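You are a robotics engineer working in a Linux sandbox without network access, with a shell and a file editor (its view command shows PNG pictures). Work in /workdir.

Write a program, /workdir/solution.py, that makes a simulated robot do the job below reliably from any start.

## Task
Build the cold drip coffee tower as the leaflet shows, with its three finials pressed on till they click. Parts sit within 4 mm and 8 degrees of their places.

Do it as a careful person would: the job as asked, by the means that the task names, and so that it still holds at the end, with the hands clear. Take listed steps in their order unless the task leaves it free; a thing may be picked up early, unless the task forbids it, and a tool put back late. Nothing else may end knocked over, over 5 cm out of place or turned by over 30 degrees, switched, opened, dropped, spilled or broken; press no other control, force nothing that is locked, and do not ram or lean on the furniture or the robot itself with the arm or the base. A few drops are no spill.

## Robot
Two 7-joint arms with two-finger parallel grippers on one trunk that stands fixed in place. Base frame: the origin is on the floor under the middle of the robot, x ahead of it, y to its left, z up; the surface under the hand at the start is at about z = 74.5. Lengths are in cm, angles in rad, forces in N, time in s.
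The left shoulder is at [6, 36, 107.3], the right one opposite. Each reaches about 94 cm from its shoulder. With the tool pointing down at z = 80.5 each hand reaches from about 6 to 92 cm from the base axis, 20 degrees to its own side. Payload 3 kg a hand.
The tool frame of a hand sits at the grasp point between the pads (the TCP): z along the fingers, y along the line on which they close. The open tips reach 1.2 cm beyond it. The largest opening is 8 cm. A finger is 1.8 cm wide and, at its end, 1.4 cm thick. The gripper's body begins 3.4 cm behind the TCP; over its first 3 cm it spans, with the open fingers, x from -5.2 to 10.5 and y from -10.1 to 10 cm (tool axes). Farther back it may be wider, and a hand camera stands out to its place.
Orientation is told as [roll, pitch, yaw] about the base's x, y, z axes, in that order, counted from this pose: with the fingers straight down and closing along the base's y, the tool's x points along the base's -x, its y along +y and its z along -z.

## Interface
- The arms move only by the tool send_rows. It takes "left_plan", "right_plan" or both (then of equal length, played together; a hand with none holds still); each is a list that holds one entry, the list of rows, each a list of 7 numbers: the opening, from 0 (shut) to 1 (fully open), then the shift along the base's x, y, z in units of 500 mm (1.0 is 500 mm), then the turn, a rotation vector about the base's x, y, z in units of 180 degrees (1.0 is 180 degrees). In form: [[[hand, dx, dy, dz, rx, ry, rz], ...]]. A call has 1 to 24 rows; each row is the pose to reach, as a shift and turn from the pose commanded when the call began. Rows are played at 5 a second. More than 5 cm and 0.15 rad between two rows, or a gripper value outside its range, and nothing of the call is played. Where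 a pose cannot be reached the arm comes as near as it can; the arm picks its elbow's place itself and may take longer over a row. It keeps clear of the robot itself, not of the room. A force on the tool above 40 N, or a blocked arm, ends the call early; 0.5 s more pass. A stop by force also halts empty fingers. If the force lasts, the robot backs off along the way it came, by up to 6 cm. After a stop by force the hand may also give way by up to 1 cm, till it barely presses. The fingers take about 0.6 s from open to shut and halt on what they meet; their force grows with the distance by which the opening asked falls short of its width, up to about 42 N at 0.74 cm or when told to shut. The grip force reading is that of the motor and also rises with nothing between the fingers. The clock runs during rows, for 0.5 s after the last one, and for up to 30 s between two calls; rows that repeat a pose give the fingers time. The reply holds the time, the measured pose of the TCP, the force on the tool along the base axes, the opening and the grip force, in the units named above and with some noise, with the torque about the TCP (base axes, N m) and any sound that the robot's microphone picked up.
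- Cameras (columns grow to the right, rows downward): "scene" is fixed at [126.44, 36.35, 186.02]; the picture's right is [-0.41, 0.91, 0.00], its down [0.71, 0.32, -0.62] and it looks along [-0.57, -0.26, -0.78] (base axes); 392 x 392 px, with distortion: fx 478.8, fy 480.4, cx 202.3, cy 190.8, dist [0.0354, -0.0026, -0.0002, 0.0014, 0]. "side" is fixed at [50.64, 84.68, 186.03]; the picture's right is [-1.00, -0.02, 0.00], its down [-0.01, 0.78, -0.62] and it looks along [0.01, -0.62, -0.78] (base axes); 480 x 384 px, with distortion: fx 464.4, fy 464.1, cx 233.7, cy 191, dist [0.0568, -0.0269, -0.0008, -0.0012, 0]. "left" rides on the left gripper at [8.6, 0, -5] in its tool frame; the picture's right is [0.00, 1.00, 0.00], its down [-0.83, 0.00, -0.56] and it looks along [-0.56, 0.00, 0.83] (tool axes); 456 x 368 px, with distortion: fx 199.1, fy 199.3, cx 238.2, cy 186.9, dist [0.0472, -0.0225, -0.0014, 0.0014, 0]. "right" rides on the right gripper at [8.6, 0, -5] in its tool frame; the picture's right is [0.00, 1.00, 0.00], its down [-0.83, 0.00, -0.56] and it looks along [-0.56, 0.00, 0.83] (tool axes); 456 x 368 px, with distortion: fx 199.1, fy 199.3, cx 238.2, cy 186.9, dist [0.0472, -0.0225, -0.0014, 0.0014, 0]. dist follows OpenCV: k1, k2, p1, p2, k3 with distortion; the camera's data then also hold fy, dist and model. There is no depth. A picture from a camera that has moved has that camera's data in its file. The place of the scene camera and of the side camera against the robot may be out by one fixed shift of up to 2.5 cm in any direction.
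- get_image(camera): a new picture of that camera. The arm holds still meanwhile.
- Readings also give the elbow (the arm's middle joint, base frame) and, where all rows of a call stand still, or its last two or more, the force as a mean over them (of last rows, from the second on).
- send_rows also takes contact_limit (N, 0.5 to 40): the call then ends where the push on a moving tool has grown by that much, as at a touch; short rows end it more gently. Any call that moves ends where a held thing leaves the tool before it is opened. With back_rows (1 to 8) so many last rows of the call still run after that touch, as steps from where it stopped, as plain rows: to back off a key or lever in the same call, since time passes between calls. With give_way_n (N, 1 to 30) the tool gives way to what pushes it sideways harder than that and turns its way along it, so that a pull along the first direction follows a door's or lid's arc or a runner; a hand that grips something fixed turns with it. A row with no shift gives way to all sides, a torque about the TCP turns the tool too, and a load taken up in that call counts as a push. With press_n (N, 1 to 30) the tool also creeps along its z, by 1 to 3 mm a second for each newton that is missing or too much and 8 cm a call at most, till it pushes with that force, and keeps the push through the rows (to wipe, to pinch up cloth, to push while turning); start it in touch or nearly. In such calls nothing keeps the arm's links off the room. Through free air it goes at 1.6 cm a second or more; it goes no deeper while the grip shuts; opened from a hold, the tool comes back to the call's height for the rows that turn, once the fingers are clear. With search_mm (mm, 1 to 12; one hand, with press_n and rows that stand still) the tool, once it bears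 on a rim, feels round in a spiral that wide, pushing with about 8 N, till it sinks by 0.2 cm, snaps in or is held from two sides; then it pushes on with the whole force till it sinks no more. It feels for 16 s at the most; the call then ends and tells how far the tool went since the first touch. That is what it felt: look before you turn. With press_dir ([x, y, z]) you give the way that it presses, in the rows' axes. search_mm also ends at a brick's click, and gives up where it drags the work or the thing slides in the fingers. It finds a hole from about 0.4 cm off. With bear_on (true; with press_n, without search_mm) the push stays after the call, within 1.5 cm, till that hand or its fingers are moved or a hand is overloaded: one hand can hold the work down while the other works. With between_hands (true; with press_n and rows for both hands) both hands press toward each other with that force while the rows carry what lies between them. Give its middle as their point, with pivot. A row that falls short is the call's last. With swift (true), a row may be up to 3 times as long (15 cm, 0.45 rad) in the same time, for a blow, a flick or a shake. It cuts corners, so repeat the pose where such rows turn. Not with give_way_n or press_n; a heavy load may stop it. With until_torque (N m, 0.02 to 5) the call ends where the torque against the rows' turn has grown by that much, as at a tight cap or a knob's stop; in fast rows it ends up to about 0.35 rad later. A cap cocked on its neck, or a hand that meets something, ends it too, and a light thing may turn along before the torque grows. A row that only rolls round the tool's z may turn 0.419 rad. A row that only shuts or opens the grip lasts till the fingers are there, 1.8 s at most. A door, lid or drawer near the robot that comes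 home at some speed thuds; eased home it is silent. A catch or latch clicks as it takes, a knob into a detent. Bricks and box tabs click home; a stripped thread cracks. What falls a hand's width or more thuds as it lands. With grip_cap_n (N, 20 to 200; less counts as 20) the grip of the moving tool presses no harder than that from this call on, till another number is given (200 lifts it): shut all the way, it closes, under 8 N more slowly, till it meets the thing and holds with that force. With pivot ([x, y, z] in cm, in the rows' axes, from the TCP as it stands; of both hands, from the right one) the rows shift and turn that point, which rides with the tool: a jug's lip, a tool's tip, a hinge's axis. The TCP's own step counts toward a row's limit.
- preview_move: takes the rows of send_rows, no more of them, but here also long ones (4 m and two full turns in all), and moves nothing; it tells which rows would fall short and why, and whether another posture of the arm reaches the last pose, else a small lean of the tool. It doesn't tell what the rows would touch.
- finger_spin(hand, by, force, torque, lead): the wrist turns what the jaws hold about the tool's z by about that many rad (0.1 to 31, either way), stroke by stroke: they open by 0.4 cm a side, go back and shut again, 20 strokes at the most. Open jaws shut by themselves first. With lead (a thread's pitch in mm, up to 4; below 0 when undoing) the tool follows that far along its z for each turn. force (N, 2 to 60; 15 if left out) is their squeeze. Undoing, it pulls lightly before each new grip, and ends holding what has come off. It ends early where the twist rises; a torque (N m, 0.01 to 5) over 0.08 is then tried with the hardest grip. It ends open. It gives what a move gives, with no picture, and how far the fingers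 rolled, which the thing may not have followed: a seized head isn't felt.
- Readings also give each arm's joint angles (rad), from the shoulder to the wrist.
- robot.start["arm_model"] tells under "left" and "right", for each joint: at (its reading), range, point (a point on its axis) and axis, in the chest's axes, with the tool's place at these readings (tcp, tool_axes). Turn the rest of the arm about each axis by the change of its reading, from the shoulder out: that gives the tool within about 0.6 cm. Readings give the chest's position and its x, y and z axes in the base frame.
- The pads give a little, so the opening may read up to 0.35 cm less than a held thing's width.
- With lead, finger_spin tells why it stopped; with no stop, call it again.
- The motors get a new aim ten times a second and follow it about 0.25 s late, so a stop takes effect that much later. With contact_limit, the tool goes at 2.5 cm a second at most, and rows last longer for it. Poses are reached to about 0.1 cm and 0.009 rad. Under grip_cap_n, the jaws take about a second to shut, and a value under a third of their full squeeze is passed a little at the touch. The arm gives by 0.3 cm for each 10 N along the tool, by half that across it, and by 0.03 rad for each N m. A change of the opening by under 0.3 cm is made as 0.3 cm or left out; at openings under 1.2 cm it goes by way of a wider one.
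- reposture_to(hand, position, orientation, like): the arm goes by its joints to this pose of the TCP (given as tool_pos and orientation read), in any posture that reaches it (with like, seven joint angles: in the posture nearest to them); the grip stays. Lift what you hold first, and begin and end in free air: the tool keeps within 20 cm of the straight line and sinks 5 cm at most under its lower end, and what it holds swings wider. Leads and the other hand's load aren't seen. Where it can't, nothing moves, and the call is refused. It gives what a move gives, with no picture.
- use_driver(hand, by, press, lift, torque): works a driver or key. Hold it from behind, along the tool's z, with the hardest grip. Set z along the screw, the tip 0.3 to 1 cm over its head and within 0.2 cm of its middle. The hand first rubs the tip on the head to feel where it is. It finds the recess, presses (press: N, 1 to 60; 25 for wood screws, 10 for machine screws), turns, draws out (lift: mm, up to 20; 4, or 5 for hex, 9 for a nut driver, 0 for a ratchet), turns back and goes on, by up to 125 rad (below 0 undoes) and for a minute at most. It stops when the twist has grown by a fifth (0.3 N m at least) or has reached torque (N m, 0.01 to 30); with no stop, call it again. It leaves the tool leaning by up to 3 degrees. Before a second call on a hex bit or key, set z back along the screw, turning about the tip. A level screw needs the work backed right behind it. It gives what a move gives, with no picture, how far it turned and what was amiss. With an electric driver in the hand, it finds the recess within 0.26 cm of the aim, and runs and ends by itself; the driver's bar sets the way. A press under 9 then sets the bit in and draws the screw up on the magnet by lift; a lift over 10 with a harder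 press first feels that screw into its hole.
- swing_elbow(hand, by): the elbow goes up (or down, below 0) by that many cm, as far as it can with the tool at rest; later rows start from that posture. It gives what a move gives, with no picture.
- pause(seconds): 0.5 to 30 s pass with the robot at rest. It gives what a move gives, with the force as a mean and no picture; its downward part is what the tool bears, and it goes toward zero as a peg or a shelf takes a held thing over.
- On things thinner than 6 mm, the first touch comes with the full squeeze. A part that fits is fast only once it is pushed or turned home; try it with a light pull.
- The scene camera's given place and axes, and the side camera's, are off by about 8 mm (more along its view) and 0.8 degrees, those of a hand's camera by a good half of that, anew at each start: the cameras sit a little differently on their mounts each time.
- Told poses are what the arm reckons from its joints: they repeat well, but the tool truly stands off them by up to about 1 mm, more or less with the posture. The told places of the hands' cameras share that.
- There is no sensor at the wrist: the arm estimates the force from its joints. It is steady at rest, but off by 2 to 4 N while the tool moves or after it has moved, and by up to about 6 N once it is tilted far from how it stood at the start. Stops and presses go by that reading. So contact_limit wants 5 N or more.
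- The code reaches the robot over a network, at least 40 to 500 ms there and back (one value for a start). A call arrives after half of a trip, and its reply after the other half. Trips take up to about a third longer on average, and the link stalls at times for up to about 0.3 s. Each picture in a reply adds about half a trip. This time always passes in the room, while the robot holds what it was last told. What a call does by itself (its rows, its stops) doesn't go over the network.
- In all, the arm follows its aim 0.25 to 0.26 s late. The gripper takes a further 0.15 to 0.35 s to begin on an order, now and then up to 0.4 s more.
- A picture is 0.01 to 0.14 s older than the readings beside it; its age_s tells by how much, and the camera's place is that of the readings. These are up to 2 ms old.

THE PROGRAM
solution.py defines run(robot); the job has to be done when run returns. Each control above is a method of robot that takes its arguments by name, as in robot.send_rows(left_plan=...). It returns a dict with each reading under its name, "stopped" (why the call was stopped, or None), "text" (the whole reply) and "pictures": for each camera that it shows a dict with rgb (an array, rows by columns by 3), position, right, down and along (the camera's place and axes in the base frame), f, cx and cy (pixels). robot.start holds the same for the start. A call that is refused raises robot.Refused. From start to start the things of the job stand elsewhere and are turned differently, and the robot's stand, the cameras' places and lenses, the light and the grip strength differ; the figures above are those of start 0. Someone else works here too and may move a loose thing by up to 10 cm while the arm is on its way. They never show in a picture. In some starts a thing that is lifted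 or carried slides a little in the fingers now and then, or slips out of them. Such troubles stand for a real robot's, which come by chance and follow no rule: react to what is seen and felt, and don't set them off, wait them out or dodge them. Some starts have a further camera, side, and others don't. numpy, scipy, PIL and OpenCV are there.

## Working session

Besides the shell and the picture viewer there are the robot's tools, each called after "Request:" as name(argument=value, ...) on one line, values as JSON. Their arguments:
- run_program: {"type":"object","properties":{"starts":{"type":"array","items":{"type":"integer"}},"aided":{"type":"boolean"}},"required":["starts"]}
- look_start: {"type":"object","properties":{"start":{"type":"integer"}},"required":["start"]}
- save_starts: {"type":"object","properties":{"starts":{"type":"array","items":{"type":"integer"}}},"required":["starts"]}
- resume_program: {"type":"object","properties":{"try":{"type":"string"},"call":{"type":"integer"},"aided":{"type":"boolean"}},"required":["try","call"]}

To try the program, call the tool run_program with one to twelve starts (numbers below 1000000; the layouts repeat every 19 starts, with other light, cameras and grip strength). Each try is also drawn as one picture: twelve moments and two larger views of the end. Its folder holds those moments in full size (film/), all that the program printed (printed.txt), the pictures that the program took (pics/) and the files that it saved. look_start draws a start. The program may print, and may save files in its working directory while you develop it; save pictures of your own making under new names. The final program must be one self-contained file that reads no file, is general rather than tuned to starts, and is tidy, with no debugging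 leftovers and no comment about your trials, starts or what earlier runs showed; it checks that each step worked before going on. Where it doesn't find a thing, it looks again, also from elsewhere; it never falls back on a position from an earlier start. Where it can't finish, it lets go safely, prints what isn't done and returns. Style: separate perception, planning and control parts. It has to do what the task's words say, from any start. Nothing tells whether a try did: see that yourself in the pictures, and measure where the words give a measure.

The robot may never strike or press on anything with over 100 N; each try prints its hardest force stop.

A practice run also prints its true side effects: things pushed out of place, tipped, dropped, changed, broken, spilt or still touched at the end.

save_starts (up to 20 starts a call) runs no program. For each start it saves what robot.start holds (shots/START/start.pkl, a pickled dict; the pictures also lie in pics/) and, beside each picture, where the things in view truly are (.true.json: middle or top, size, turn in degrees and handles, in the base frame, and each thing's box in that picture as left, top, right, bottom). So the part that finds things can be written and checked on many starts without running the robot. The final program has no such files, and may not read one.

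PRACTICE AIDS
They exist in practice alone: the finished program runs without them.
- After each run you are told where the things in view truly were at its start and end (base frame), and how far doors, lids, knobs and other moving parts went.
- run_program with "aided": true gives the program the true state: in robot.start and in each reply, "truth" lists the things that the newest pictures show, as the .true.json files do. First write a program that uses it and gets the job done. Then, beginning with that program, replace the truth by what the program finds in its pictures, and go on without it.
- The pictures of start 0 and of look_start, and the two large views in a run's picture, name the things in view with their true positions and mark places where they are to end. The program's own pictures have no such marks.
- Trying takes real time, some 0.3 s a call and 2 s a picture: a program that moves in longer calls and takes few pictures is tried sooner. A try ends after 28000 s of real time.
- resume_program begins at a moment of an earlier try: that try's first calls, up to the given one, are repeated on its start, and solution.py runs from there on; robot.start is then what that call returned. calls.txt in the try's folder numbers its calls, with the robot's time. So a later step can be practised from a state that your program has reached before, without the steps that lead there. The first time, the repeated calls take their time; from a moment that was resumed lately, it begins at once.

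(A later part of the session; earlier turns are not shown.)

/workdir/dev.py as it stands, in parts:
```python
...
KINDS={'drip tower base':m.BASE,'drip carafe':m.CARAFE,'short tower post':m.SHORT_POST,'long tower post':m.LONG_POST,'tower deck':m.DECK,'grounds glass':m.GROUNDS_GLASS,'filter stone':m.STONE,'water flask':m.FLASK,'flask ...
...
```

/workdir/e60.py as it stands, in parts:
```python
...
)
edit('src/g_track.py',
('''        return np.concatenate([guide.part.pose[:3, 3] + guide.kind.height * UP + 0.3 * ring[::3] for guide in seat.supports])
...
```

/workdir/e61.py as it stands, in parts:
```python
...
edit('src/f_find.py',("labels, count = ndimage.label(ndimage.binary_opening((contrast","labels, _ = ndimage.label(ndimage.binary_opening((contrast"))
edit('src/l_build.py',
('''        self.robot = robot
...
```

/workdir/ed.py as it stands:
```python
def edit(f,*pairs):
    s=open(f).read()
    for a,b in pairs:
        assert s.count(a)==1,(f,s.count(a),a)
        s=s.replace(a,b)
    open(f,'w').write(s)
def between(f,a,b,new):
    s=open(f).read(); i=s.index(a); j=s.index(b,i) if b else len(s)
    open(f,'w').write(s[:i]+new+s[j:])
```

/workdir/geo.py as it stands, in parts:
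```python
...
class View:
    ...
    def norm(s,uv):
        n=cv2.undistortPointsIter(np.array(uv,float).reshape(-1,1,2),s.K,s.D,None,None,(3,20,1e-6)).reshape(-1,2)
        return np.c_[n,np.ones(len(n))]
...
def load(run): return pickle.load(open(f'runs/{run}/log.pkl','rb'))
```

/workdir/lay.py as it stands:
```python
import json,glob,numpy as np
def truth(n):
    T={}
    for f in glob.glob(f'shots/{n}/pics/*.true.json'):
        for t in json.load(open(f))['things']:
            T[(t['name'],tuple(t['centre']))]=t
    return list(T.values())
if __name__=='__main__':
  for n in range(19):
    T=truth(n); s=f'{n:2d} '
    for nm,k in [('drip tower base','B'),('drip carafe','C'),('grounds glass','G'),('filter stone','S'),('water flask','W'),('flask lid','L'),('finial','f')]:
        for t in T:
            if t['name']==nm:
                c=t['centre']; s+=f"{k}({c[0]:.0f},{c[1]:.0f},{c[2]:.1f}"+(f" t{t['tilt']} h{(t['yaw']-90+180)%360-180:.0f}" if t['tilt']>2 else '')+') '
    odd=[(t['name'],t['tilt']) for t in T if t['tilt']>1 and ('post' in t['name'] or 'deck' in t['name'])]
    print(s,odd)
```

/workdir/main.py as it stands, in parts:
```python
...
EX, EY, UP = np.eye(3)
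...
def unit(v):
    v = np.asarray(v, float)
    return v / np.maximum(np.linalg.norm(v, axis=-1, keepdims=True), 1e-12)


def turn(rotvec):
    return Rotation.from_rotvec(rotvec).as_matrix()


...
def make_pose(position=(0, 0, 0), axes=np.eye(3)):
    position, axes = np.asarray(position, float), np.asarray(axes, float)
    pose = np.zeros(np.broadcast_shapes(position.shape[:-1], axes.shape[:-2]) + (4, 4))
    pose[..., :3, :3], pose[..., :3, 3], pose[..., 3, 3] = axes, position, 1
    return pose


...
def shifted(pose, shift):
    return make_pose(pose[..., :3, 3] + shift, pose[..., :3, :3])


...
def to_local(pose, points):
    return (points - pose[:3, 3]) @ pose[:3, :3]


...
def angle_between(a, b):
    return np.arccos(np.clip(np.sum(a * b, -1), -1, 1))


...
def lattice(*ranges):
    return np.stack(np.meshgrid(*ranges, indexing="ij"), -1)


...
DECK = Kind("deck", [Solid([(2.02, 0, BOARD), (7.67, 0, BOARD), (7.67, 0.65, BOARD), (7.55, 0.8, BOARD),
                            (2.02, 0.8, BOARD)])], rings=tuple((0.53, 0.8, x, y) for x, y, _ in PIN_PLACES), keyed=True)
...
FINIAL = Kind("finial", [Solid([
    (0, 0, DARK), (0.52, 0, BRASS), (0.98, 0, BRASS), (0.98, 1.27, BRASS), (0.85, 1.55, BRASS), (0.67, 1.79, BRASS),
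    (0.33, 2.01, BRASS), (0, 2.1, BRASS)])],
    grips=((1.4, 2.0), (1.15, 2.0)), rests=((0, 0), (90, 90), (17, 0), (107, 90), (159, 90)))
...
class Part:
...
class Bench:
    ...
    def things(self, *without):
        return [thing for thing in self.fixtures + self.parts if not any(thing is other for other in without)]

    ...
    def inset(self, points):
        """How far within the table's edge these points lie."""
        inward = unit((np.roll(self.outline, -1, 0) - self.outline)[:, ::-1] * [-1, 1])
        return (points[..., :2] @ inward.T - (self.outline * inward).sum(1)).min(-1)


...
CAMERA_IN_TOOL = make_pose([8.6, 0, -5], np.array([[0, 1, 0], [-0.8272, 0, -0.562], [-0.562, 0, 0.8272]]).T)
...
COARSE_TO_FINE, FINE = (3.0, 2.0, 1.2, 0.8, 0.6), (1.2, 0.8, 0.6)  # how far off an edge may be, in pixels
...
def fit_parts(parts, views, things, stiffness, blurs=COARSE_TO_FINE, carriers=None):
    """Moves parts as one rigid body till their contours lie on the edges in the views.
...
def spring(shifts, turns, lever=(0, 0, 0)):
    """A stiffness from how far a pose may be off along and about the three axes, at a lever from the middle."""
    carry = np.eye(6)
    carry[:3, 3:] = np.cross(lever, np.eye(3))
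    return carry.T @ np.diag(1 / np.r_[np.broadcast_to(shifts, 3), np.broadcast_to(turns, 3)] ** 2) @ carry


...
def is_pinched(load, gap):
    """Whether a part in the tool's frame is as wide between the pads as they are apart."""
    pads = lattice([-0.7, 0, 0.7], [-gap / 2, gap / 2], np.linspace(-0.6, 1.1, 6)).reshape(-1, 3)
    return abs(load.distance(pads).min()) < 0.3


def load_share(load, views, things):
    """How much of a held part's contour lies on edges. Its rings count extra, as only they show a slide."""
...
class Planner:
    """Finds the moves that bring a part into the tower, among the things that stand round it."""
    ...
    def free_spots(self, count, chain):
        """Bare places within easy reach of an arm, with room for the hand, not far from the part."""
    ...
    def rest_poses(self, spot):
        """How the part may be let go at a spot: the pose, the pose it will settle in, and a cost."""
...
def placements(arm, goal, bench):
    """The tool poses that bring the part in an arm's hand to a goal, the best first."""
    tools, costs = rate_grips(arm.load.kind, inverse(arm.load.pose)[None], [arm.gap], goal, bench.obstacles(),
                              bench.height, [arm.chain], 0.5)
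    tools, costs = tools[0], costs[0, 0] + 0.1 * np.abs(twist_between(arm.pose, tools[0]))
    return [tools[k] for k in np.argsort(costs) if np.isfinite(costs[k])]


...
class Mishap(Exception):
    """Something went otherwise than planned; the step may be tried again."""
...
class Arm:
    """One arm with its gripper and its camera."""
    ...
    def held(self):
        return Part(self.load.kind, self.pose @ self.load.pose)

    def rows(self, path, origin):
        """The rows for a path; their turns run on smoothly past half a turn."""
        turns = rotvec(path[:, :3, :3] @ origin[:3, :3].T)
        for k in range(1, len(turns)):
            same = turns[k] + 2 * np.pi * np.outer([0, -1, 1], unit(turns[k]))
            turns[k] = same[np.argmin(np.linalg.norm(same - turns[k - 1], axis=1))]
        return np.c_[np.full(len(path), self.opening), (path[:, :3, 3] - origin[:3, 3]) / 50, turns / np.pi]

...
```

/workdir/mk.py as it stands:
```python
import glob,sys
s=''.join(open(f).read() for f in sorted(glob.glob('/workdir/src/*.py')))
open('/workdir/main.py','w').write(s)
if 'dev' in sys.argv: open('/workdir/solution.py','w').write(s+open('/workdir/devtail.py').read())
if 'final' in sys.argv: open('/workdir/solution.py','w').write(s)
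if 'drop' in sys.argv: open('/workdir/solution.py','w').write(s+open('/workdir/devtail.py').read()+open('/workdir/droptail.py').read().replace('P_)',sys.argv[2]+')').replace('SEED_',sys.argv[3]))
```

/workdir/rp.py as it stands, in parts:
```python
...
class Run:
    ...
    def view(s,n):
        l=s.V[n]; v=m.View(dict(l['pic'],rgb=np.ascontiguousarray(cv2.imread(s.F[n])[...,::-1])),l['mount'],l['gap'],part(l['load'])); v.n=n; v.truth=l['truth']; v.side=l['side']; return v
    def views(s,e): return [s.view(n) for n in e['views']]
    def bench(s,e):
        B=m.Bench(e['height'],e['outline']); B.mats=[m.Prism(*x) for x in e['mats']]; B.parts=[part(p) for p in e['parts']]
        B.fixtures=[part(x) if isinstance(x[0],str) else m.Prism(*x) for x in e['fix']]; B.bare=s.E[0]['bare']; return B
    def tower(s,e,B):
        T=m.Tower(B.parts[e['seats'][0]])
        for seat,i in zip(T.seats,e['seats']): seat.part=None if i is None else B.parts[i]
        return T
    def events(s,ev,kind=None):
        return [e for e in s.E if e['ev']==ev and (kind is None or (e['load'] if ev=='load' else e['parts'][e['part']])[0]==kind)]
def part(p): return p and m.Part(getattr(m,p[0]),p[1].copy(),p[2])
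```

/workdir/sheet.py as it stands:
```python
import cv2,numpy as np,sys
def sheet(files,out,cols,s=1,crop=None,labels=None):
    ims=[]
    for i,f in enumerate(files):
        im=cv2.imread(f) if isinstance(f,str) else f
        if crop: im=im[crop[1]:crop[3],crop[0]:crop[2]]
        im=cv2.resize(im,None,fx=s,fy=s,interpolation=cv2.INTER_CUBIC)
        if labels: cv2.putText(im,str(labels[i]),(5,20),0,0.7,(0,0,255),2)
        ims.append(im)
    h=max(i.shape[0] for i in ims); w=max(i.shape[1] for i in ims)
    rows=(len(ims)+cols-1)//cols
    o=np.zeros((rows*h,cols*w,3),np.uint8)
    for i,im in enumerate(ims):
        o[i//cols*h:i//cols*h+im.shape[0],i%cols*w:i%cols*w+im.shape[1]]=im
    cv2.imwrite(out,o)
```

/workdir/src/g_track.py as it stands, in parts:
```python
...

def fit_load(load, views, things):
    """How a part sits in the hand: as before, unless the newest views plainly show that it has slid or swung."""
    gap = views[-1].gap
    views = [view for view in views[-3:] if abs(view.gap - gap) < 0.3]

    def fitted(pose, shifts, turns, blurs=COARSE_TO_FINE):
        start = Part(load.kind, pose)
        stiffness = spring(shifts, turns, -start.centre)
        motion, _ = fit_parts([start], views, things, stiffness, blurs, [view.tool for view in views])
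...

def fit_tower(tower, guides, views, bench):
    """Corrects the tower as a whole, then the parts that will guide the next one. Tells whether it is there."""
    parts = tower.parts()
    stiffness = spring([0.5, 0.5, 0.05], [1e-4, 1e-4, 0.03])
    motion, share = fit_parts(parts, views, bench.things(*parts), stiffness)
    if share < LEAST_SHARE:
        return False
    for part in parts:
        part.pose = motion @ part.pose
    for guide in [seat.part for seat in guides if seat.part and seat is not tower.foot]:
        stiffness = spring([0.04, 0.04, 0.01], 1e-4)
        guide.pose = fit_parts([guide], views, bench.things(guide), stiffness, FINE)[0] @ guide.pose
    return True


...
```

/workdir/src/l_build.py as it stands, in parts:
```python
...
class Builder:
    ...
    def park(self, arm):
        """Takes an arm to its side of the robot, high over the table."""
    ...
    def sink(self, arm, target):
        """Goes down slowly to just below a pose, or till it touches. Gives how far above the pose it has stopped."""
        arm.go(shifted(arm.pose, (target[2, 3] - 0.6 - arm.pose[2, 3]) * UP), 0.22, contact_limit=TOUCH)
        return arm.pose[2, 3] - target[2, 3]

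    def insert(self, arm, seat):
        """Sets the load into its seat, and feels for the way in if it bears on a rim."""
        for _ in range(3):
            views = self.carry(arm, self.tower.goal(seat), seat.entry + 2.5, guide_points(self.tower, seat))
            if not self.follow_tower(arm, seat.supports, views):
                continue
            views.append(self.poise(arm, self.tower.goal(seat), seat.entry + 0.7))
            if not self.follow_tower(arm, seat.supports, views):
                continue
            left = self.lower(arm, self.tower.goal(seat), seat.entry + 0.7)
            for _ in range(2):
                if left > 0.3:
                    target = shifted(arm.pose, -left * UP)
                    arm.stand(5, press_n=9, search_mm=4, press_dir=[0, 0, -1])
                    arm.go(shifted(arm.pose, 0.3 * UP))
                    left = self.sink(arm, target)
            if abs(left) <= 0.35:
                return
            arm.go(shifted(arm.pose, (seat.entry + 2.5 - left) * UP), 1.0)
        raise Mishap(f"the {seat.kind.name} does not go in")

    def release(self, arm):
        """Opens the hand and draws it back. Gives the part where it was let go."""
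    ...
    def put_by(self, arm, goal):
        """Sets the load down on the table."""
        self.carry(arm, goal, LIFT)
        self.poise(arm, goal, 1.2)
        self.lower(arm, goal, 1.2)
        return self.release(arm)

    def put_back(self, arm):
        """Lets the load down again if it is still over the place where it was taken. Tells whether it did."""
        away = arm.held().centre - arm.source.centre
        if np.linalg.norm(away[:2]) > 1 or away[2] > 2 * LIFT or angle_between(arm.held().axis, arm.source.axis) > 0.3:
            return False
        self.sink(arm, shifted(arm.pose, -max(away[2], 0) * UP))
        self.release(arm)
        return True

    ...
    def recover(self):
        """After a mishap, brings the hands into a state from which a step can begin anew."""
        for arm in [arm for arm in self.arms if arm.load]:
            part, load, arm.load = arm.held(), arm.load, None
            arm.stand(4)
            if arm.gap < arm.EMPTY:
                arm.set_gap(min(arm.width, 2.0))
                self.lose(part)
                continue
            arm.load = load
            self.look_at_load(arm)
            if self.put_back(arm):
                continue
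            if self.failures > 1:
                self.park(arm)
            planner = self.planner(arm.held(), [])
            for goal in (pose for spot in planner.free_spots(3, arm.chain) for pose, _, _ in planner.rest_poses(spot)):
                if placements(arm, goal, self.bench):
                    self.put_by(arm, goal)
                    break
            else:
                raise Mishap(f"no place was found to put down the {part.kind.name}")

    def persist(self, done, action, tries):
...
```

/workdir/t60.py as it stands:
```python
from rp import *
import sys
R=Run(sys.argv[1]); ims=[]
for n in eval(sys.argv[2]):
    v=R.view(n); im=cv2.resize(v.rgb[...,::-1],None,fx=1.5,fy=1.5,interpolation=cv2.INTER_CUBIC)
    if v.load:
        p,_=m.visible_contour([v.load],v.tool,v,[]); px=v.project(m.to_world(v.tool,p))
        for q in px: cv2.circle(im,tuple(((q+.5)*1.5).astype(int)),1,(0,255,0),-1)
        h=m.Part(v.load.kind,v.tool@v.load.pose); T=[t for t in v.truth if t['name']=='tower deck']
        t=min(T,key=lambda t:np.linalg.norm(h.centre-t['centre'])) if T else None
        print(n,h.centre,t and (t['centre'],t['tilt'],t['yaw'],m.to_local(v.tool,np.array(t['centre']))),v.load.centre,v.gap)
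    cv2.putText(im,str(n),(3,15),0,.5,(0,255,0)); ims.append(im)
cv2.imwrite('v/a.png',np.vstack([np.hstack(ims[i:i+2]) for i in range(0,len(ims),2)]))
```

View /workdir/v/a.png

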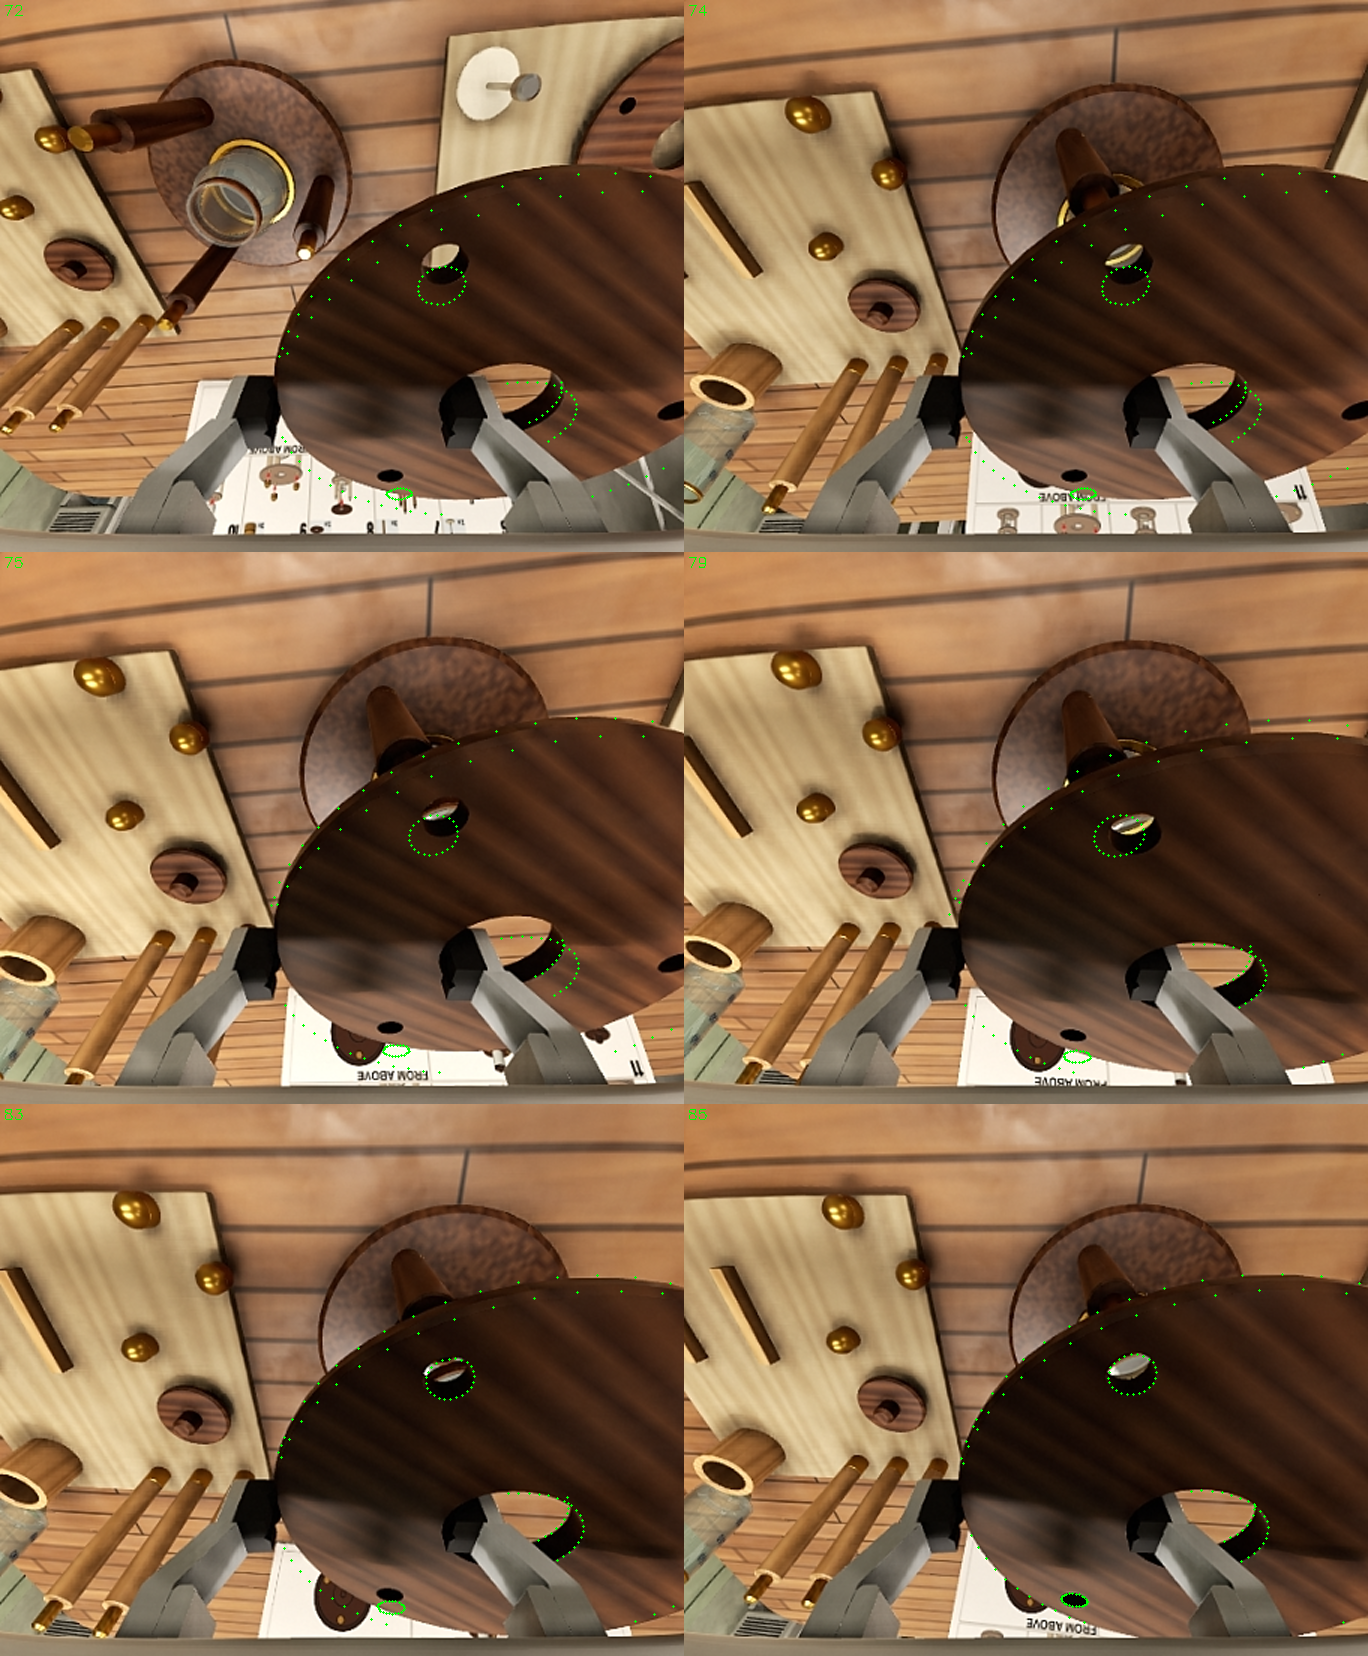

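```bash
cd /workdir && export OMP_NUM_THREADS=1; sed -i "s/t\['name'\]=='tower deck'/KINDS.get(t['name']) is v.load.kind/" t60.py; sed -n 1,4p dev.py | cut -c1-300; python t60.py 028_start49 "[32,33,34,35]"; cat > t61.py <<'EOF'
from rp import *
R=Run('028_start55'); e=R.events('load')[-1]; B=R.bench(e); T=R.tower(e,B); v=R.views(e)[-1]; l=part(e['load'])
import pickle
S=pickle.load(open('shots/0/start.pkl','rb'))
class Rb: start=S
arms=[m.Arm(Rb,s) for s in('left','right')]; a=arms[1]; a.load=l; a.pose=v.tool; a.gap=v.gap
P=m.Planner(a.held(),[],T,B,[x.chain for x in arms],[0,0],[])
for spot in P.free_spots(3,a.chain):
    for pose,_,_ in P.rest_poses(spot):
        print(spot,[len(m.placements(a,m.shifted(pose,h*m.UP),B)) for h in(0,.3,.6,1,1.5)])
EOF
python t61.py
```

```text
import main as m,pickle,numpy as np,os,cv2
from lay import truth
np.set_printoptions(precision=2,suppress=True,linewidth=170)
STARTS=(1,2,3,5,6,8,9,10,14,15,16,18)
32 [51.41 14.46 86.89] ([51.1, 14.4, 86.8], 1, -154.0, array([0.43, 0.11, 1.21])) [0.12 0.   1.2 ] 5.94
33 [56.24  7.03 86.35] ([55.9, 6.9, 86.2], 1, -154.0, array([0.51, 0.07, 1.26])) [0.12 0.   1.2 ] 5.94
34 [54.28  5.83 83.43] ([54.0, 5.7, 83.3], 1, -154.0, array([0.45, 0.04, 1.25])) [0.12 0.   1.2 ] 5.94
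35 [54.55  5.78 81.79] ([53.9, 5.5, 82.4], 0, -155.0, array([0.49, 0.11, 1.22])) [-0.04  0.02  1.98] 5.94
[ 51.  -46.   74.5] [0, 0, 3, 3, 3]
[ 51.  -32.   75.5] [0, 0, 3, 3, 3]
[ 91.  -46.   74.5] [0, 0, 0, 0, 0]
```

View /workdir/v/a.png

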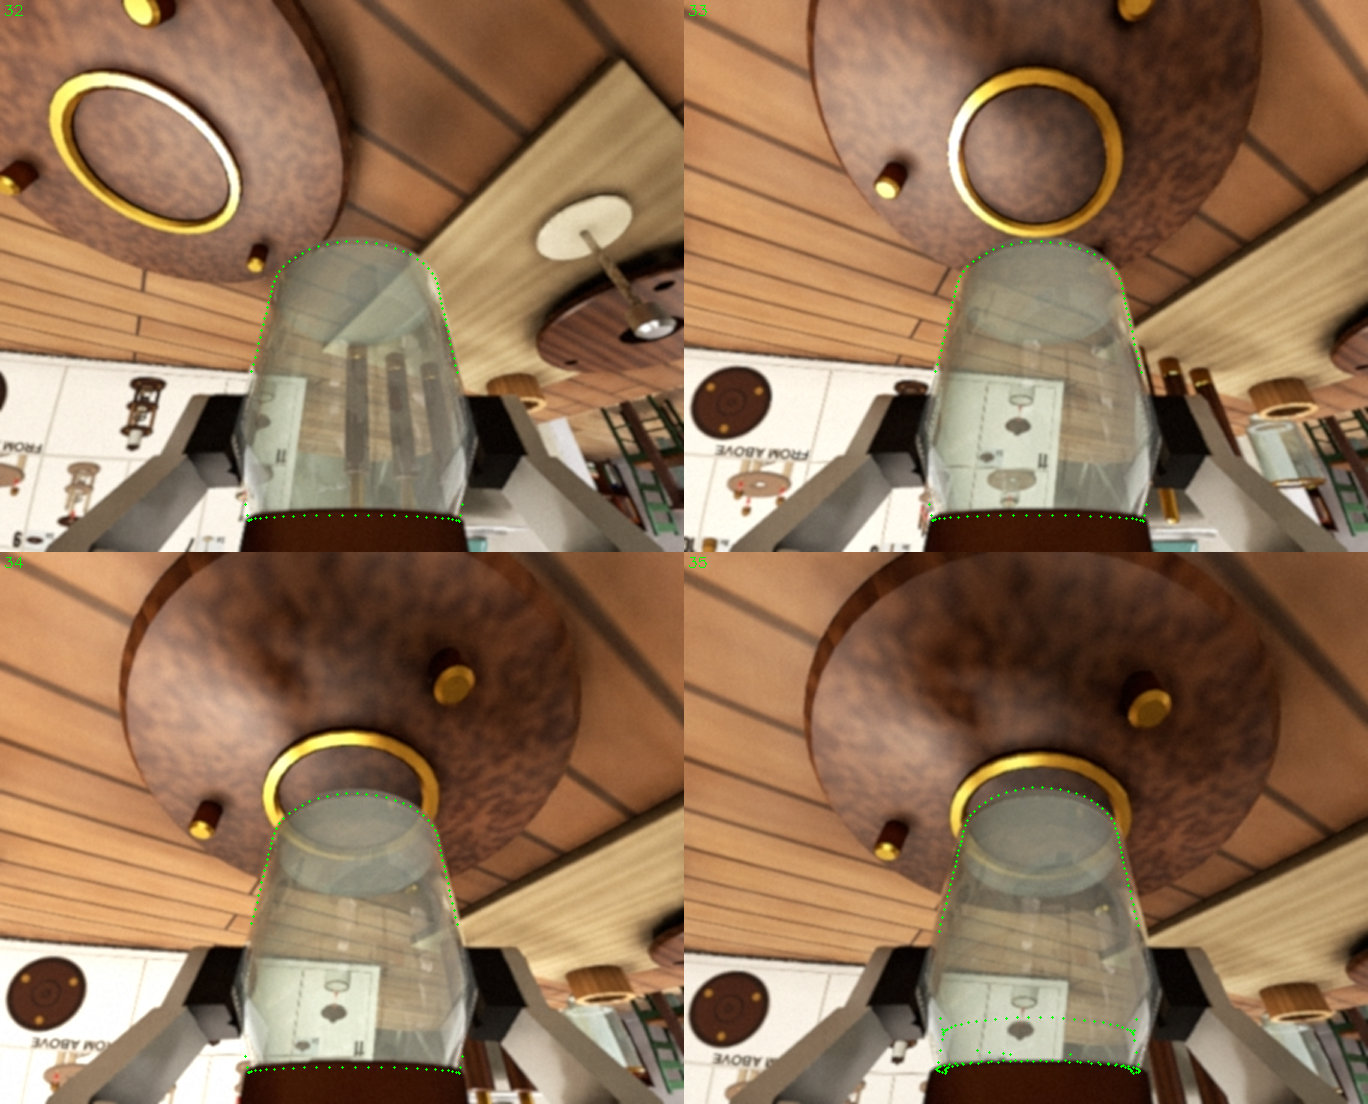

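```bash
cd /workdir && export OMP_NUM_THREADS=1; ls runs | sed 's/_start.*//' | uniq -c | tr '\n' ' '; cat > t62.py <<'EOF'
# collect load sequences
from rp import *
import sys
out=[]
for d in sorted(os.listdir('runs')):
    if d[:3] not in sys.argv[1].split(','): continue
    try: R=Run(d)
    except Exception as x: print(d,x); continue
    seq=None
    for e in R.E:
        if e['ev']=='confirm': seq=None
        if e['ev']!='load': continue
        if seq is None: seq=dict(run=d,kind=e['load'][0],load=e['load'],ev=[]); out.append(seq)
        v=R.V[e['views'][-1]]; vv=R.view(e['views'][-1]); l=part(e['load'])
        T=[t for t in v['truth'] if KINDS.get(t['name']) is l.kind]; h=m.Part(l.kind,vv.tool@l.pose)
        t=min(T,key=lambda t:np.linalg.norm(h.centre-t['centre'])) if T else None
        if t and np.linalg.norm(h.centre-t['centre'])>4: t=None
        seq['ev'].append(dict(e=e,true=t and m.to_local(vv.tool,np.array(t['centre'])),tilt=t and t['tilt'],yaw=t and t['yaw']))
pickle.dump(out,open('cache/loads.pkl','wb')); print(len(out),sum(len(s['ev']) for s in out))
for s in out:
    l=part(s['load']); d=[x['true']-l.centre for x in s['ev'] if x['true'] is not None]
    if d and np.linalg.norm(d,axis=1).max()>0.42: print(s['run'],s['kind'],s['ev'][0]['e']['views'],np.round(d[0],2),np.round(d[-1],2),len(d))
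EOF
python t62.py 020,021,022,023,024,025,026,027,028
```

```text
      1 002       1 003       1 004       2 005       1 006       1 007       1 008      12 009       2 010       4 011       8 012       8 013       8 014       1 015       1 016       1 017       1 018       1 019       1 020       1 021       8 022      12 023      12 024       1 025       1 026      12 027      12 028 020_start1 [Errno 2] No such file or directory: 'runs/020_start1/log.pkl'
021_start1 [Errno 2] No such file or directory: 'runs/021_start1/log.pkl'
022_start0 [Errno 2] No such file or directory: 'runs/022_start0/log.pkl'
022_start11 [Errno 2] No such file or directory: 'runs/022_start11/log.pkl'
022_start12 [Errno 2] No such file or directory: 'runs/022_start12/log.pkl'
022_start13 [Errno 2] No such file or directory: 'runs/022_start13/log.pkl'
022_start17 [Errno 2] No such file or directory: 'runs/022_start17/log.pkl'
022_start2 [Errno 2] No such file or directory: 'runs/022_start2/log.pkl'
022_start4 [Errno 2] No such file or directory: 'runs/022_start4/log.pkl'
022_start7 [Errno 2] No such file or directory: 'runs/022_start7/log.pkl'
025_start30 [Errno 2] No such file or directory: 'runs/025_start30/log.pkl'
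026_start30 [Errno 2] No such file or directory: 'runs/026_start30/log.pkl'
782 1634
023_start24 SHORT_POST [69] [0.21 0.07 3.16] [0.21 0.05 3.21] 3
023_start25 GROUNDS_GLASS [83, 84, 85] [ 0.18 -0.01  0.42] [0.27 0.02 0.32] 2
023_start35 GROUNDS_GLASS [80, 81, 82] [-0.18  0.09 -0.41] [-0.21  0.09 -0.37] 2
023_start37 SHORT_POST [45, 46, 47] [0.21 0.02 1.54] [ 0.22 -0.04  1.6 ] 2
023_start38 LONG_POST [116] [ 0.02 -0.09  3.1 ] [ 0.02 -0.09  3.1 ] 1
024_start23 SHORT_POST [62, 63, 64] [-0.07  0.18  0.38] [-0.1   0.21  0.35] 2
024_start38 SHORT_POST [55, 56, 57] [0.25 0.18 0.39] [0.21 0.14 0.33] 2
027_start44 FLASK [188, 189, 190] [-0.06 -0.01 -0.49] [ 0.13  0.   -2.37] 9
027_start48 SHORT_POST [82, 83, 84] [-0.02 -0.18  0.39] [-0.02 -0.19  0.4 ] 2
027_start52 STONE [114, 115, 116] [0.06 0.19 0.77] [0.04 0.14 0.68] 2
028_start49 CARAFE [50, 51, 52] [-0.03 -0.12  0.63] [-0.   -0.19  0.61] 2
028_start49 SHORT_POST [80, 81, 82] [ 0.16 -0.07  0.39] [ 0.21 -0.01  0.42] 2
028_start50 LONG_POST [111, 112, 113] [0.05 0.05 1.32] [0.01 0.06 1.36] 2
028_start55 DECK [72, 73, 74] [ 0.07 -0.13  0.51] [ 0.03 -0.2  -0.34] 26
028_start58 FLASK [187, 188, 189] [0.06 0.07 1.71] [0.09 0.06 1.68] 2
028_start61 SHORT_POST [62] [-0.03  0.14  2.65] [0.15 0.14 2.68] 3
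028_start61 FLASK [182, 183, 184] [0.06 0.06 1.79] [0.09 0.02 1.77] 2
```

```bash
cd /workdir && export OMP_NUM_THREADS=1; cat > t63.py <<'EOF'
# all hypotheses for each sequence's first event where kept.score is low
from rp import *
import sys
S=pickle.load(open('cache/loads.pkl','rb')); Rs={}; out=[]
i0,n=int(sys.argv[1]),int(sys.argv[2])
for s in S[i0::n]:
    if s['kind']=='DECK': continue
    if s['run'] not in Rs: Rs={s['run']:Run(s['run'])}
    R=Rs[s['run']]; x=s['ev'][0]; e=x['e']; load=part(e['load']); views=R.views(e); things=R.bench(e).things()
    gap=views[-1].gap; views=[v for v in views[-3:] if abs(v.gap-gap)<.3]
    def fitted(pose,shifts,turns,blurs=m.COARSE_TO_FINE):
        st=m.Part(load.kind,pose); mo,_=m.fit_parts([st],views,things,m.spring(shifts,turns,-st.centre),blurs,[v.tool for v in views])
        p=m.Part(load.kind,mo@pose); p.score=m.load_share(p,views,things); return p
    kept=fitted(load.pose,[.03,.03,.05],.003,m.FINE); row=dict(run=s['run'],kind=s['kind'],views=e['views'],nv=len(views),true=x['true'],load=e['load'],kept=kept.score,pinched=m.is_pinched(load,gap),moved=[],loose=None)
    if kept.score<=.65 or not row['pinched']:
        p=fitted(load.pose,[.12,.04,.12],.01); row['loose']=(p.pose,p.score)
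        down,may=-views[-1].tool[2,:3],load.kind is not m.FINIAL
        ways=[m.UP,down] if down[2]<.9 else [m.UP]
        poses=[m.shifted(load.pose,l*w) for w in ways for l in np.arange(-.4,3.3,.4)]+[m.make_pose(axes=m.turn(a*m.EY))@load.pose for a in np.arange(-.44,.5,.125) if may]
        for pose in poses:
            if m.is_pinched(m.Part(load.kind,pose),gap):
                p=fitted(pose,[.03,.02,.3],[.003,.08 if may else .003,.003])
                if m.is_pinched(p,gap): row['moved'].append((p.pose,p.score))
    out.append(row)
pickle.dump(out,open(f'cache/hyp{i0}.pkl','wb'))
EOF
(time python t63.py 0 2) 2>&1 | grep real & python t63.py 1 2; wait
cat > t64.py <<'EOF'
from rp import *
H=sum((pickle.load(open(f'cache/hyp{i}.pkl','rb')) for i in(0,1)),[]); print(len(H),sum(bool(h['moved']) for h in H))
sight=m.unit(m.CAMERA_IN_TOOL[:3,3]); rows=[]
for h in H:
    if not h['moved'] or h['true'] is None: continue
    l=part(h['load']); P=[m.Part(l.kind,*x) for x in h['moved']]; lo=m.Part(l.kind,*h['loose'])
    far=[p for p in P if np.linalg.norm(np.cross(p.centre-l.centre,sight))>.22]; near=[p for p in P if p not in far]
    if not far: continue
    b=max(far,key=lambda p:p.score-.06*(m.angle_between(p.axis,l.axis)>.05)); sw=m.angle_between(b.axis,l.axis)
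    margin=b.score-.06*(sw>.05)-h['kept']*h['pinched']
    if margin>.03 or np.linalg.norm(h['true']-l.centre)>.42:
        e=lambda p:np.linalg.norm(p.centre-h['true'])
        rows.append((margin,f"{h['run']} {h['kind'][:8]:8} {h['views'][-1]:3} nv{h['nv']} kept {h['kept']*h['pinched']:.2f}/{e(l):.2f} loose {lo.score:.2f}/{e(lo):.2f} near {max([p.score for p in near],default=0):.2f} best {b.score:.2f}/{e(b):.2f} d{b.centre-l.centre} sw{np.degrees(sw):.0f} m{margin:.2f}"))
for r in sorted(rows,reverse=True): print(r[1])
EOF
python t64.py
```

```text
real	1m43.114s
689 299
028_start61 SHORT_PO  62 nv1 kept 0.00/2.65 loose 0.50/2.60 near 0.00 best 0.77/0.13 d[-0.05  0.05  2.56] sw0 m0.77
023_start24 SHORT_PO  69 nv1 kept 0.00/3.16 loose 0.67/3.01 near 0.00 best 0.73/0.24 d[-0.02  0.01  3.14] sw0 m0.73
023_start38 LONG_POS 116 nv1 kept 0.00/3.10 loose 0.51/3.04 near 0.00 best 0.69/0.34 d[-0.3   0.01  3.04] sw2 m0.69
028_start58 FLASK    189 nv3 kept 0.20/1.71 loose 0.20/1.75 near 0.20 best 0.71/0.03 d[0.09 0.08 1.72] sw0 m0.52
023_start25 GROUNDS_  85 nv3 kept 0.28/0.46 loose 0.53/0.50 near 0.74 best 0.73/0.13 d[0.15 0.   0.29] sw1 m0.45
028_start61 FLASK    184 nv3 kept 0.24/1.80 loose 0.27/1.68 near 0.29 best 0.58/0.06 d[0.05 0.04 1.85] sw0 m0.34
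028_start62 FINIAL    29 nv1 kept 0.18/0.28 loose 0.20/0.25 near 0.21 best 0.40/0.43 d[ 0.   0.  -0.4] sw0 m0.22
028_start50 LONG_POS 113 nv3 kept 0.42/1.32 loose 0.42/1.39 near 0.43 best 0.58/0.09 d[ 0.01 -0.02  1.35] sw0 m0.17
023_start37 SHORT_PO  47 nv3 kept 0.52/1.56 loose 0.54/1.46 near 0.54 best 0.67/0.26 d[-0.05  0.01  1.53] sw0 m0.15
028_start49 CARAFE    34 nv3 kept 0.27/0.34 loose 0.61/0.20 near 0.62 best 0.38/0.89 d[-0.16  0.02  0.78] sw1 m0.11
028_start49 SHORT_PO  82 nv3 kept 0.50/0.43 loose 0.68/0.41 near 0.63 best 0.55/0.58 d[-0.2   0.01  0.84] sw2 m0.06
027_start30 LONG_POS 126 nv3 kept 0.54/0.12 loose 0.58/0.23 near 0.56 best 0.57/0.61 d[-0.19  0.01  0.67] sw1 m0.03
023_start35 GROUNDS_  82 nv3 kept 0.49/0.46 loose 0.50/0.42 near 0.56 best 0.57/0.27 d[-0.21  0.01 -0.15] sw4 m0.02
028_start49 CARAFE    52 nv3 kept 0.46/0.64 loose 0.46/0.59 near 0.46 best 0.32/0.33 d[-0.11 -0.01  0.33] sw3 m-0.14
024_start23 SHORT_PO  64 nv3 kept 0.63/0.43 loose 0.65/0.32 near 0.63 best 0.49/0.50 d[-0.17  0.    0.84] sw2 m-0.14
027_start52 STONE    116 nv3 kept 0.53/0.79 loose 0.53/0.89 near 0.52 best 0.36/0.38 d[-0.16 -0.01  0.53] sw3 m-0.23
```

```bash
cd /workdir && export OMP_NUM_THREADS=1; cat > t65.py <<'EOF'
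from rp import *
H=sum((pickle.load(open(f'cache/hyp{i}.pkl','rb')) for i in(0,1)),[])
sight=m.unit(m.CAMERA_IN_TOOL[:3,3]); rows=[]
for h in H:
    if not h['moved'] or h['true'] is None: continue
    l=part(h['load']); P=[m.Part(l.kind,*x) for x in h['moved']]
    near=[p for p in P if np.linalg.norm(np.cross(p.centre-l.centre,sight))<=.22]
    if not near: continue
    b=max(near,key=lambda p:p.score); sw=m.angle_between(b.axis,l.axis); margin=b.score-h['kept']*h['pinched']
    e=lambda p:np.linalg.norm(p.centre-h['true'])
    if margin>.11: rows.append((margin,f"{h['run']} {h['kind'][:8]:8} {h['views'][-1]:3} nv{h['nv']} kept {h['kept']*h['pinched']:.2f}/{e(l):.2f} near {b.score:.2f}/{e(b):.2f} d{b.centre-l.centre} true{h['true']-l.centre} sw{np.degrees(sw):.0f} m{margin:.2f}"))
for r in sorted(rows,reverse=True): print(r[1])
EOF
python t65.py
```

```text
023_start25 GROUNDS_  85 nv3 kept 0.28/0.46 near 0.74/0.50 d[ 0.04  0.   -0.05] true[ 0.18 -0.01  0.42] sw4 m0.45
028_start49 CARAFE    34 nv3 kept 0.27/0.34 near 0.62/0.41 d[-0.08  0.    0.05] true[0.33 0.04 0.05] sw1 m0.35
028_start45 FINIAL   174 nv3 kept 0.30/0.08 near 0.47/0.24 d[ 0.02  0.01 -0.19] true[-0.02  0.07  0.04] sw0 m0.17
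028_start49 SHORT_PO  82 nv3 kept 0.50/0.43 near 0.63/0.30 d[-0.07  0.02  0.23] true[ 0.16 -0.07  0.39] sw0 m0.13
023_start20 FINIAL   196 nv3 kept 0.47/0.36 near 0.58/0.43 d[ 0.    0.02 -0.11] true[-0.22  0.16  0.23] sw0 m0.11
```

```bash
cd /workdir && export OMP_NUM_THREADS=1; cat > e62.py <<'EOF'
from ed import edit, between
between('src/g_track.py','def fit_load(','def fit_tower(','''def load_near(start, views, things, shifts, turns, blurs=COARSE_TO_FINE):
    """Fits a part in the hand from a guess, which may be off by so much along and about the tool's axes."""
    stiffness = spring(shifts, turns, -start.centre)
    motion, _ = fit_parts([start], views, things, stiffness, blurs, [view.tool for view in views])
    part = Part(start.kind, motion @ start.pose)
    return replace(part, score=load_share(part, views, things))


def fit_held_deck(load, view, things):
    """How a deck sits in the hand. Held by one side, it may sink or rise between the pads, and tilt either way."""
    def fitted(pose):
        return load_near(Part(DECK, pose), [view], things, [0.15, 0.15, 0.1], [0.01, 0.02, 0.03])

    kept = fitted(load.pose)
    if kept.score > 0.62:
        return kept
    tilts = turn(lattice([-0.06, 0, 0.06], [-0.07, 0, 0.07], [0]).reshape(-1, 3))
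    moves = make_pose(np.outer(np.arange(-0.8, 0.9, 0.4), UP)[:, None], tilts).reshape(-1, 4, 4)
    best = fitted(max(map(fitted, moves @ load.pose), key=score_of).pose)
    return best if best.score > kept.score + 0.06 else kept


def fit_load(load, views, things):
    """How a part sits in the hand: as before, unless the newest views plainly show that it has slid or swung."""
    if load.kind is DECK:
        return fit_held_deck(load, views[-1], things)
    gap = views[-1].gap
    views = [view for view in views[-3:] if abs(view.gap - gap) < 0.3]
    best = replace(load, score=load_near(load, views, things, [0.03, 0.03, 0.05], 0.003, FINE).score)
    merit = best.score * is_pinched(load, gap)
    if merit > 0.65:
        return best
    down, may_swing = -views[-1].tool[2, :3], load.kind is not FINIAL
    ways = [UP, down] if down[2] < 0.9 else [UP]
    poses = [shifted(load.pose, length * way) for way in ways for length in np.arange(-0.4, 3.3, 0.4)]
    poses += [make_pose(axes=turn(angle * EY)) @ load.pose for angle in np.arange(-0.44, 0.5, 0.125) if may_swing]
    moved = [load_near(guess, views, things, [0.03, 0.02, 0.3], [0.003, 0.08 if may_swing else 0.003, 0.003])
             for guess in (Part(load.kind, pose) for pose in poses) if is_pinched(guess, gap)]
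    options = [(merit, best)]
    sight = unit(CAMERA_IN_TOOL[:3, 3])  # a shift along the camera's line to the fingers hardly shows
    for part in (part for part in moved if is_pinched(part, gap)):
        plain = np.linalg.norm(np.cross(part.centre - load.centre, sight)) > 0.22
        doubt = 0.22 / len(views) + 0.06 * (angle_between(part.axis, load.axis) > 0.05)
        options.append((part.score - doubt, part) if plain else (part.score - 0.1, best))
    return max(options, key=operator.itemgetter(0))[1]


''')
EOF
python e62.py && python mk.py && cat > t66.py <<'EOF'
from rp import *
import sys,time
S=pickle.load(open('cache/loads.pkl','rb')); Rs={}
i0,n=int(sys.argv[1]),int(sys.argv[2]); sel=sys.argv[3]; E=[]
for s in S[i0::n]:
    if (s['kind']=='DECK')!=(sel=='deck'): continue
    if s['run'] not in Rs: Rs={s['run']:Run(s['run'])}
    R=Rs[s['run']]; l=part(s['load'])
    for x in s['ev'][:7]:
        e=x['e']; V=R.views(e); t=time.time(); r=m.fit_load(l,V,R.bench(e).things()); d=r.centre-l.centre; l=r
        if x['true'] is None: continue
        h=m.Part(r.kind,V[-1].tool@r.pose); err=r.centre-x['true']; E.append(err); tilt=np.degrees(m.angle_between(h.axis,m.UP))
        if np.linalg.norm(d)>.25 or np.linalg.norm(err)>.45 or (sel=='deck' and abs(tilt-x['tilt'])>1.5): print(s['run'],s['kind'],e['views'][-1],'moved',d,'err',err,'tilt %.1f'%tilt,x['tilt'],'s%.2f'%r.score,'%.1fs'%(time.time()-t),flush=True)
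print(len(E),np.std(E,0))
EOF
python t66.py 0 2 deck > o1.txt & python t66.py 1 2 deck > o2.txt; wait; cat o1.txt o2.txt
```

```text
028_start55 DECK 74 moved [ 0.04 -0.07  0.59] err [-0.03  0.06  0.08] tilt 0.0 0 s0.74 0.6s
028_start55 DECK 78 moved [-0.04 -0.02 -0.88] err [-0.01  0.05  0.01] tilt 6.2 6 s0.69 0.6s
119 [0.09 0.1  0.07]
024_start20 DECK 150 moved [-0.07 -0.01  0.03] err [-0.17  0.03 -0.12] tilt 0.0 180 s0.62 0.0s
024_start20 DECK 151 moved [ 0.01 -0.   -0.  ] err [-0.13  0.04 -0.09] tilt 0.0 180 s0.64 0.0s
72 [0.11 0.08 0.07]
```

```bash
cd /workdir && export OMP_NUM_THREADS=1; cat > e63.py <<'EOF'
from ed import edit, between
edit('src/l_build.py',
('''            planner = self.planner(arm.held(), [])
            for goal in (pose for spot in planner.free_spots(3, arm.chain) for pose, _, _ in planner.rest_poses(spot)):
                if placements(arm, goal, self.bench):
                    self.put_by(arm, goal)
                    break
            else:
                raise Mishap(f"no place was found to put down the {part.kind.name}")
''','''            self.put_down(arm)
'''),
('''    def put_back(self, arm):
''','''    def put_down(self, arm):
        """Sets the load down on a free spot, or else where it came from; a little higher if the fingers stand out."""
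        planner = self.planner(arm.held(), [])
        rests = [pose for spot in planner.free_spots(4, arm.chain) for pose, _, _ in planner.rest_poses(spot)]
        goals = (shifted(pose, rise * UP) for poses in (rests, [arm.source.pose]) for rise in (0, 0.6, 1.2)
                 for pose in poses)
        goals = list(itertools.islice((goal for goal in goals if placements(arm, goal, self.bench)), 1 + self.failures))
        if not goals:
            raise Mishap(f"no place was found to put down the {arm.load.kind.name}")
        self.put_by(arm, goals[-1])

    def put_back(self, arm):
'''),
('''            if abs(left) <= 0.35:
                return
''','''            if abs(left) <= np.clip(0.4 * seat.entry, 0.35, 0.7):
                return
'''),
('''            try:
                self.park(arm)
            except self.troubles''','''            try:
                if arm.load and self.bench.inset(arm.held().centre) > arm.load.reach:
                    self.sink(arm, shifted(arm.pose, (self.bench.height - arm.pose[2, 3]) * UP))
                    self.release(arm)
                self.park(arm)
            except self.troubles'''),
)
EOF
python e63.py && python mk.py && python - <<'EOF'
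from rp import *
for d in ('028_start55','028_start57','028_start62','028_start50'):
    R=Run(d); o=R.E[0]['outline']; print(o.min(0),o.max(0), R.bench(R.E[0]).inset(np.array([[33,57.],[33,-57]])))
EOF
python t66.py 0 2 r > o1.txt & python t66.py 1 2 r > o2.txt; wait; cat o1.txt o2.txt | cut -c1-150
```

```text
[ 43. -54.] [121.  64.] [-10.   -12.73]
[ 32. -55.] [111.  65.] [ 0.49 -5.66]
[ 33. -50.] [111.  69.] [ 0.   -9.19]
[ 28. -64.] [106.  55.] [-2.85  4.92]
023_start24 SHORT_POST 69 moved [-0.02  0.01  3.14] err [-0.23 -0.06 -0.01] tilt 0.0 0 s0.73 0.1s
023_start35 GROUNDS_GLASS 82 moved [0. 0. 0.] err [ 0.18 -0.09  0.41] tilt 0.0 1 s0.49 1.3s
023_start37 SHORT_POST 47 moved [-0.05  0.01  1.53] err [-0.26 -0.01 -0.01] tilt 0.0 0 s0.67 0.7s
028_start49 CARAFE 52 moved [0. 0. 0.] err [ 0.03  0.12 -0.63] tilt 0.0 0 s0.46 0.9s
028_start49 CARAFE 53 moved [-0.04  0.01  0.5 ] err [-0.04  0.21 -0.11] tilt 0.0 0 s0.49 0.9s
028_start50 LONG_POST 113 moved [ 0.01 -0.02  1.35] err [-0.05 -0.07  0.03] tilt 0.0 0 s0.58 0.7s
028_start61 FLASK 184 moved [0.05 0.04 1.85] err [-0.01 -0.02  0.05] tilt 0.0 0 s0.58 0.9s
028_start62 FINIAL 29 moved [ 0.   0.  -0.4] err [-0.27  0.   -0.34] tilt 0.0 86 s0.40 0.0s
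633 [0.11 0.09 0.09]
023_start25 GROUNDS_GLASS 85 moved [0.15 0.   0.29] err [-0.03  0.01 -0.13] tilt 0.5 0 s0.73 1.2s
023_start38 LONG_POST 116 moved [-0.3   0.01  3.04] err [-0.32  0.1  -0.05] tilt 2.1 0 s0.69 0.1s
024_start38 SHORT_POST 57 moved [0. 0. 0.] err [-0.25 -0.18 -0.39] tilt 0.0 1 s0.68 0.0s
027_start44 FLASK 190 moved [0. 0. 0.] err [0.06 0.01 0.49] tilt 0.0 7 s0.66 0.1s
027_start44 FLASK 191 moved [0. 0. 0.] err [0.05 0.02 0.46] tilt 0.0 7 s0.54 1.3s
027_start44 FLASK 194 moved [-0.08 -0.01 -1.68] err [-0.16  0.06  0.04] tilt 22.6 23 s0.69 1.2s
027_start44 FLASK 198 moved [ 0.06  0.02 -0.41] err [-0.12 -0.02  0.09] tilt 26.0 26 s0.72 1.2s
027_start52 STONE 116 moved [0. 0. 0.] err [-0.06 -0.19 -0.77] tilt 0.0 0 s0.53 0.4s
027_start52 STONE 117 moved [0.05 0.   0.6 ] err [ 0.   -0.14 -0.08] tilt 0.0 0 s0.51 0.5s
028_start49 SHORT_POST 83 moved [0. 0. 0.] err [-0.21  0.01 -0.42] tilt 0.0 0 s0.50 0.7s
028_start58 FLASK 189 moved [0.09 0.08 1.72] err [0.03 0.01 0.  ] tilt 0.0 1 s0.71 1.0s
028_start61 SHORT_POST 62 moved [-0.05  0.05  2.56] err [-0.02 -0.09 -0.08] tilt 0.0 0 s0.77 0.1s
658 [0.11 0.09 0.11]
```

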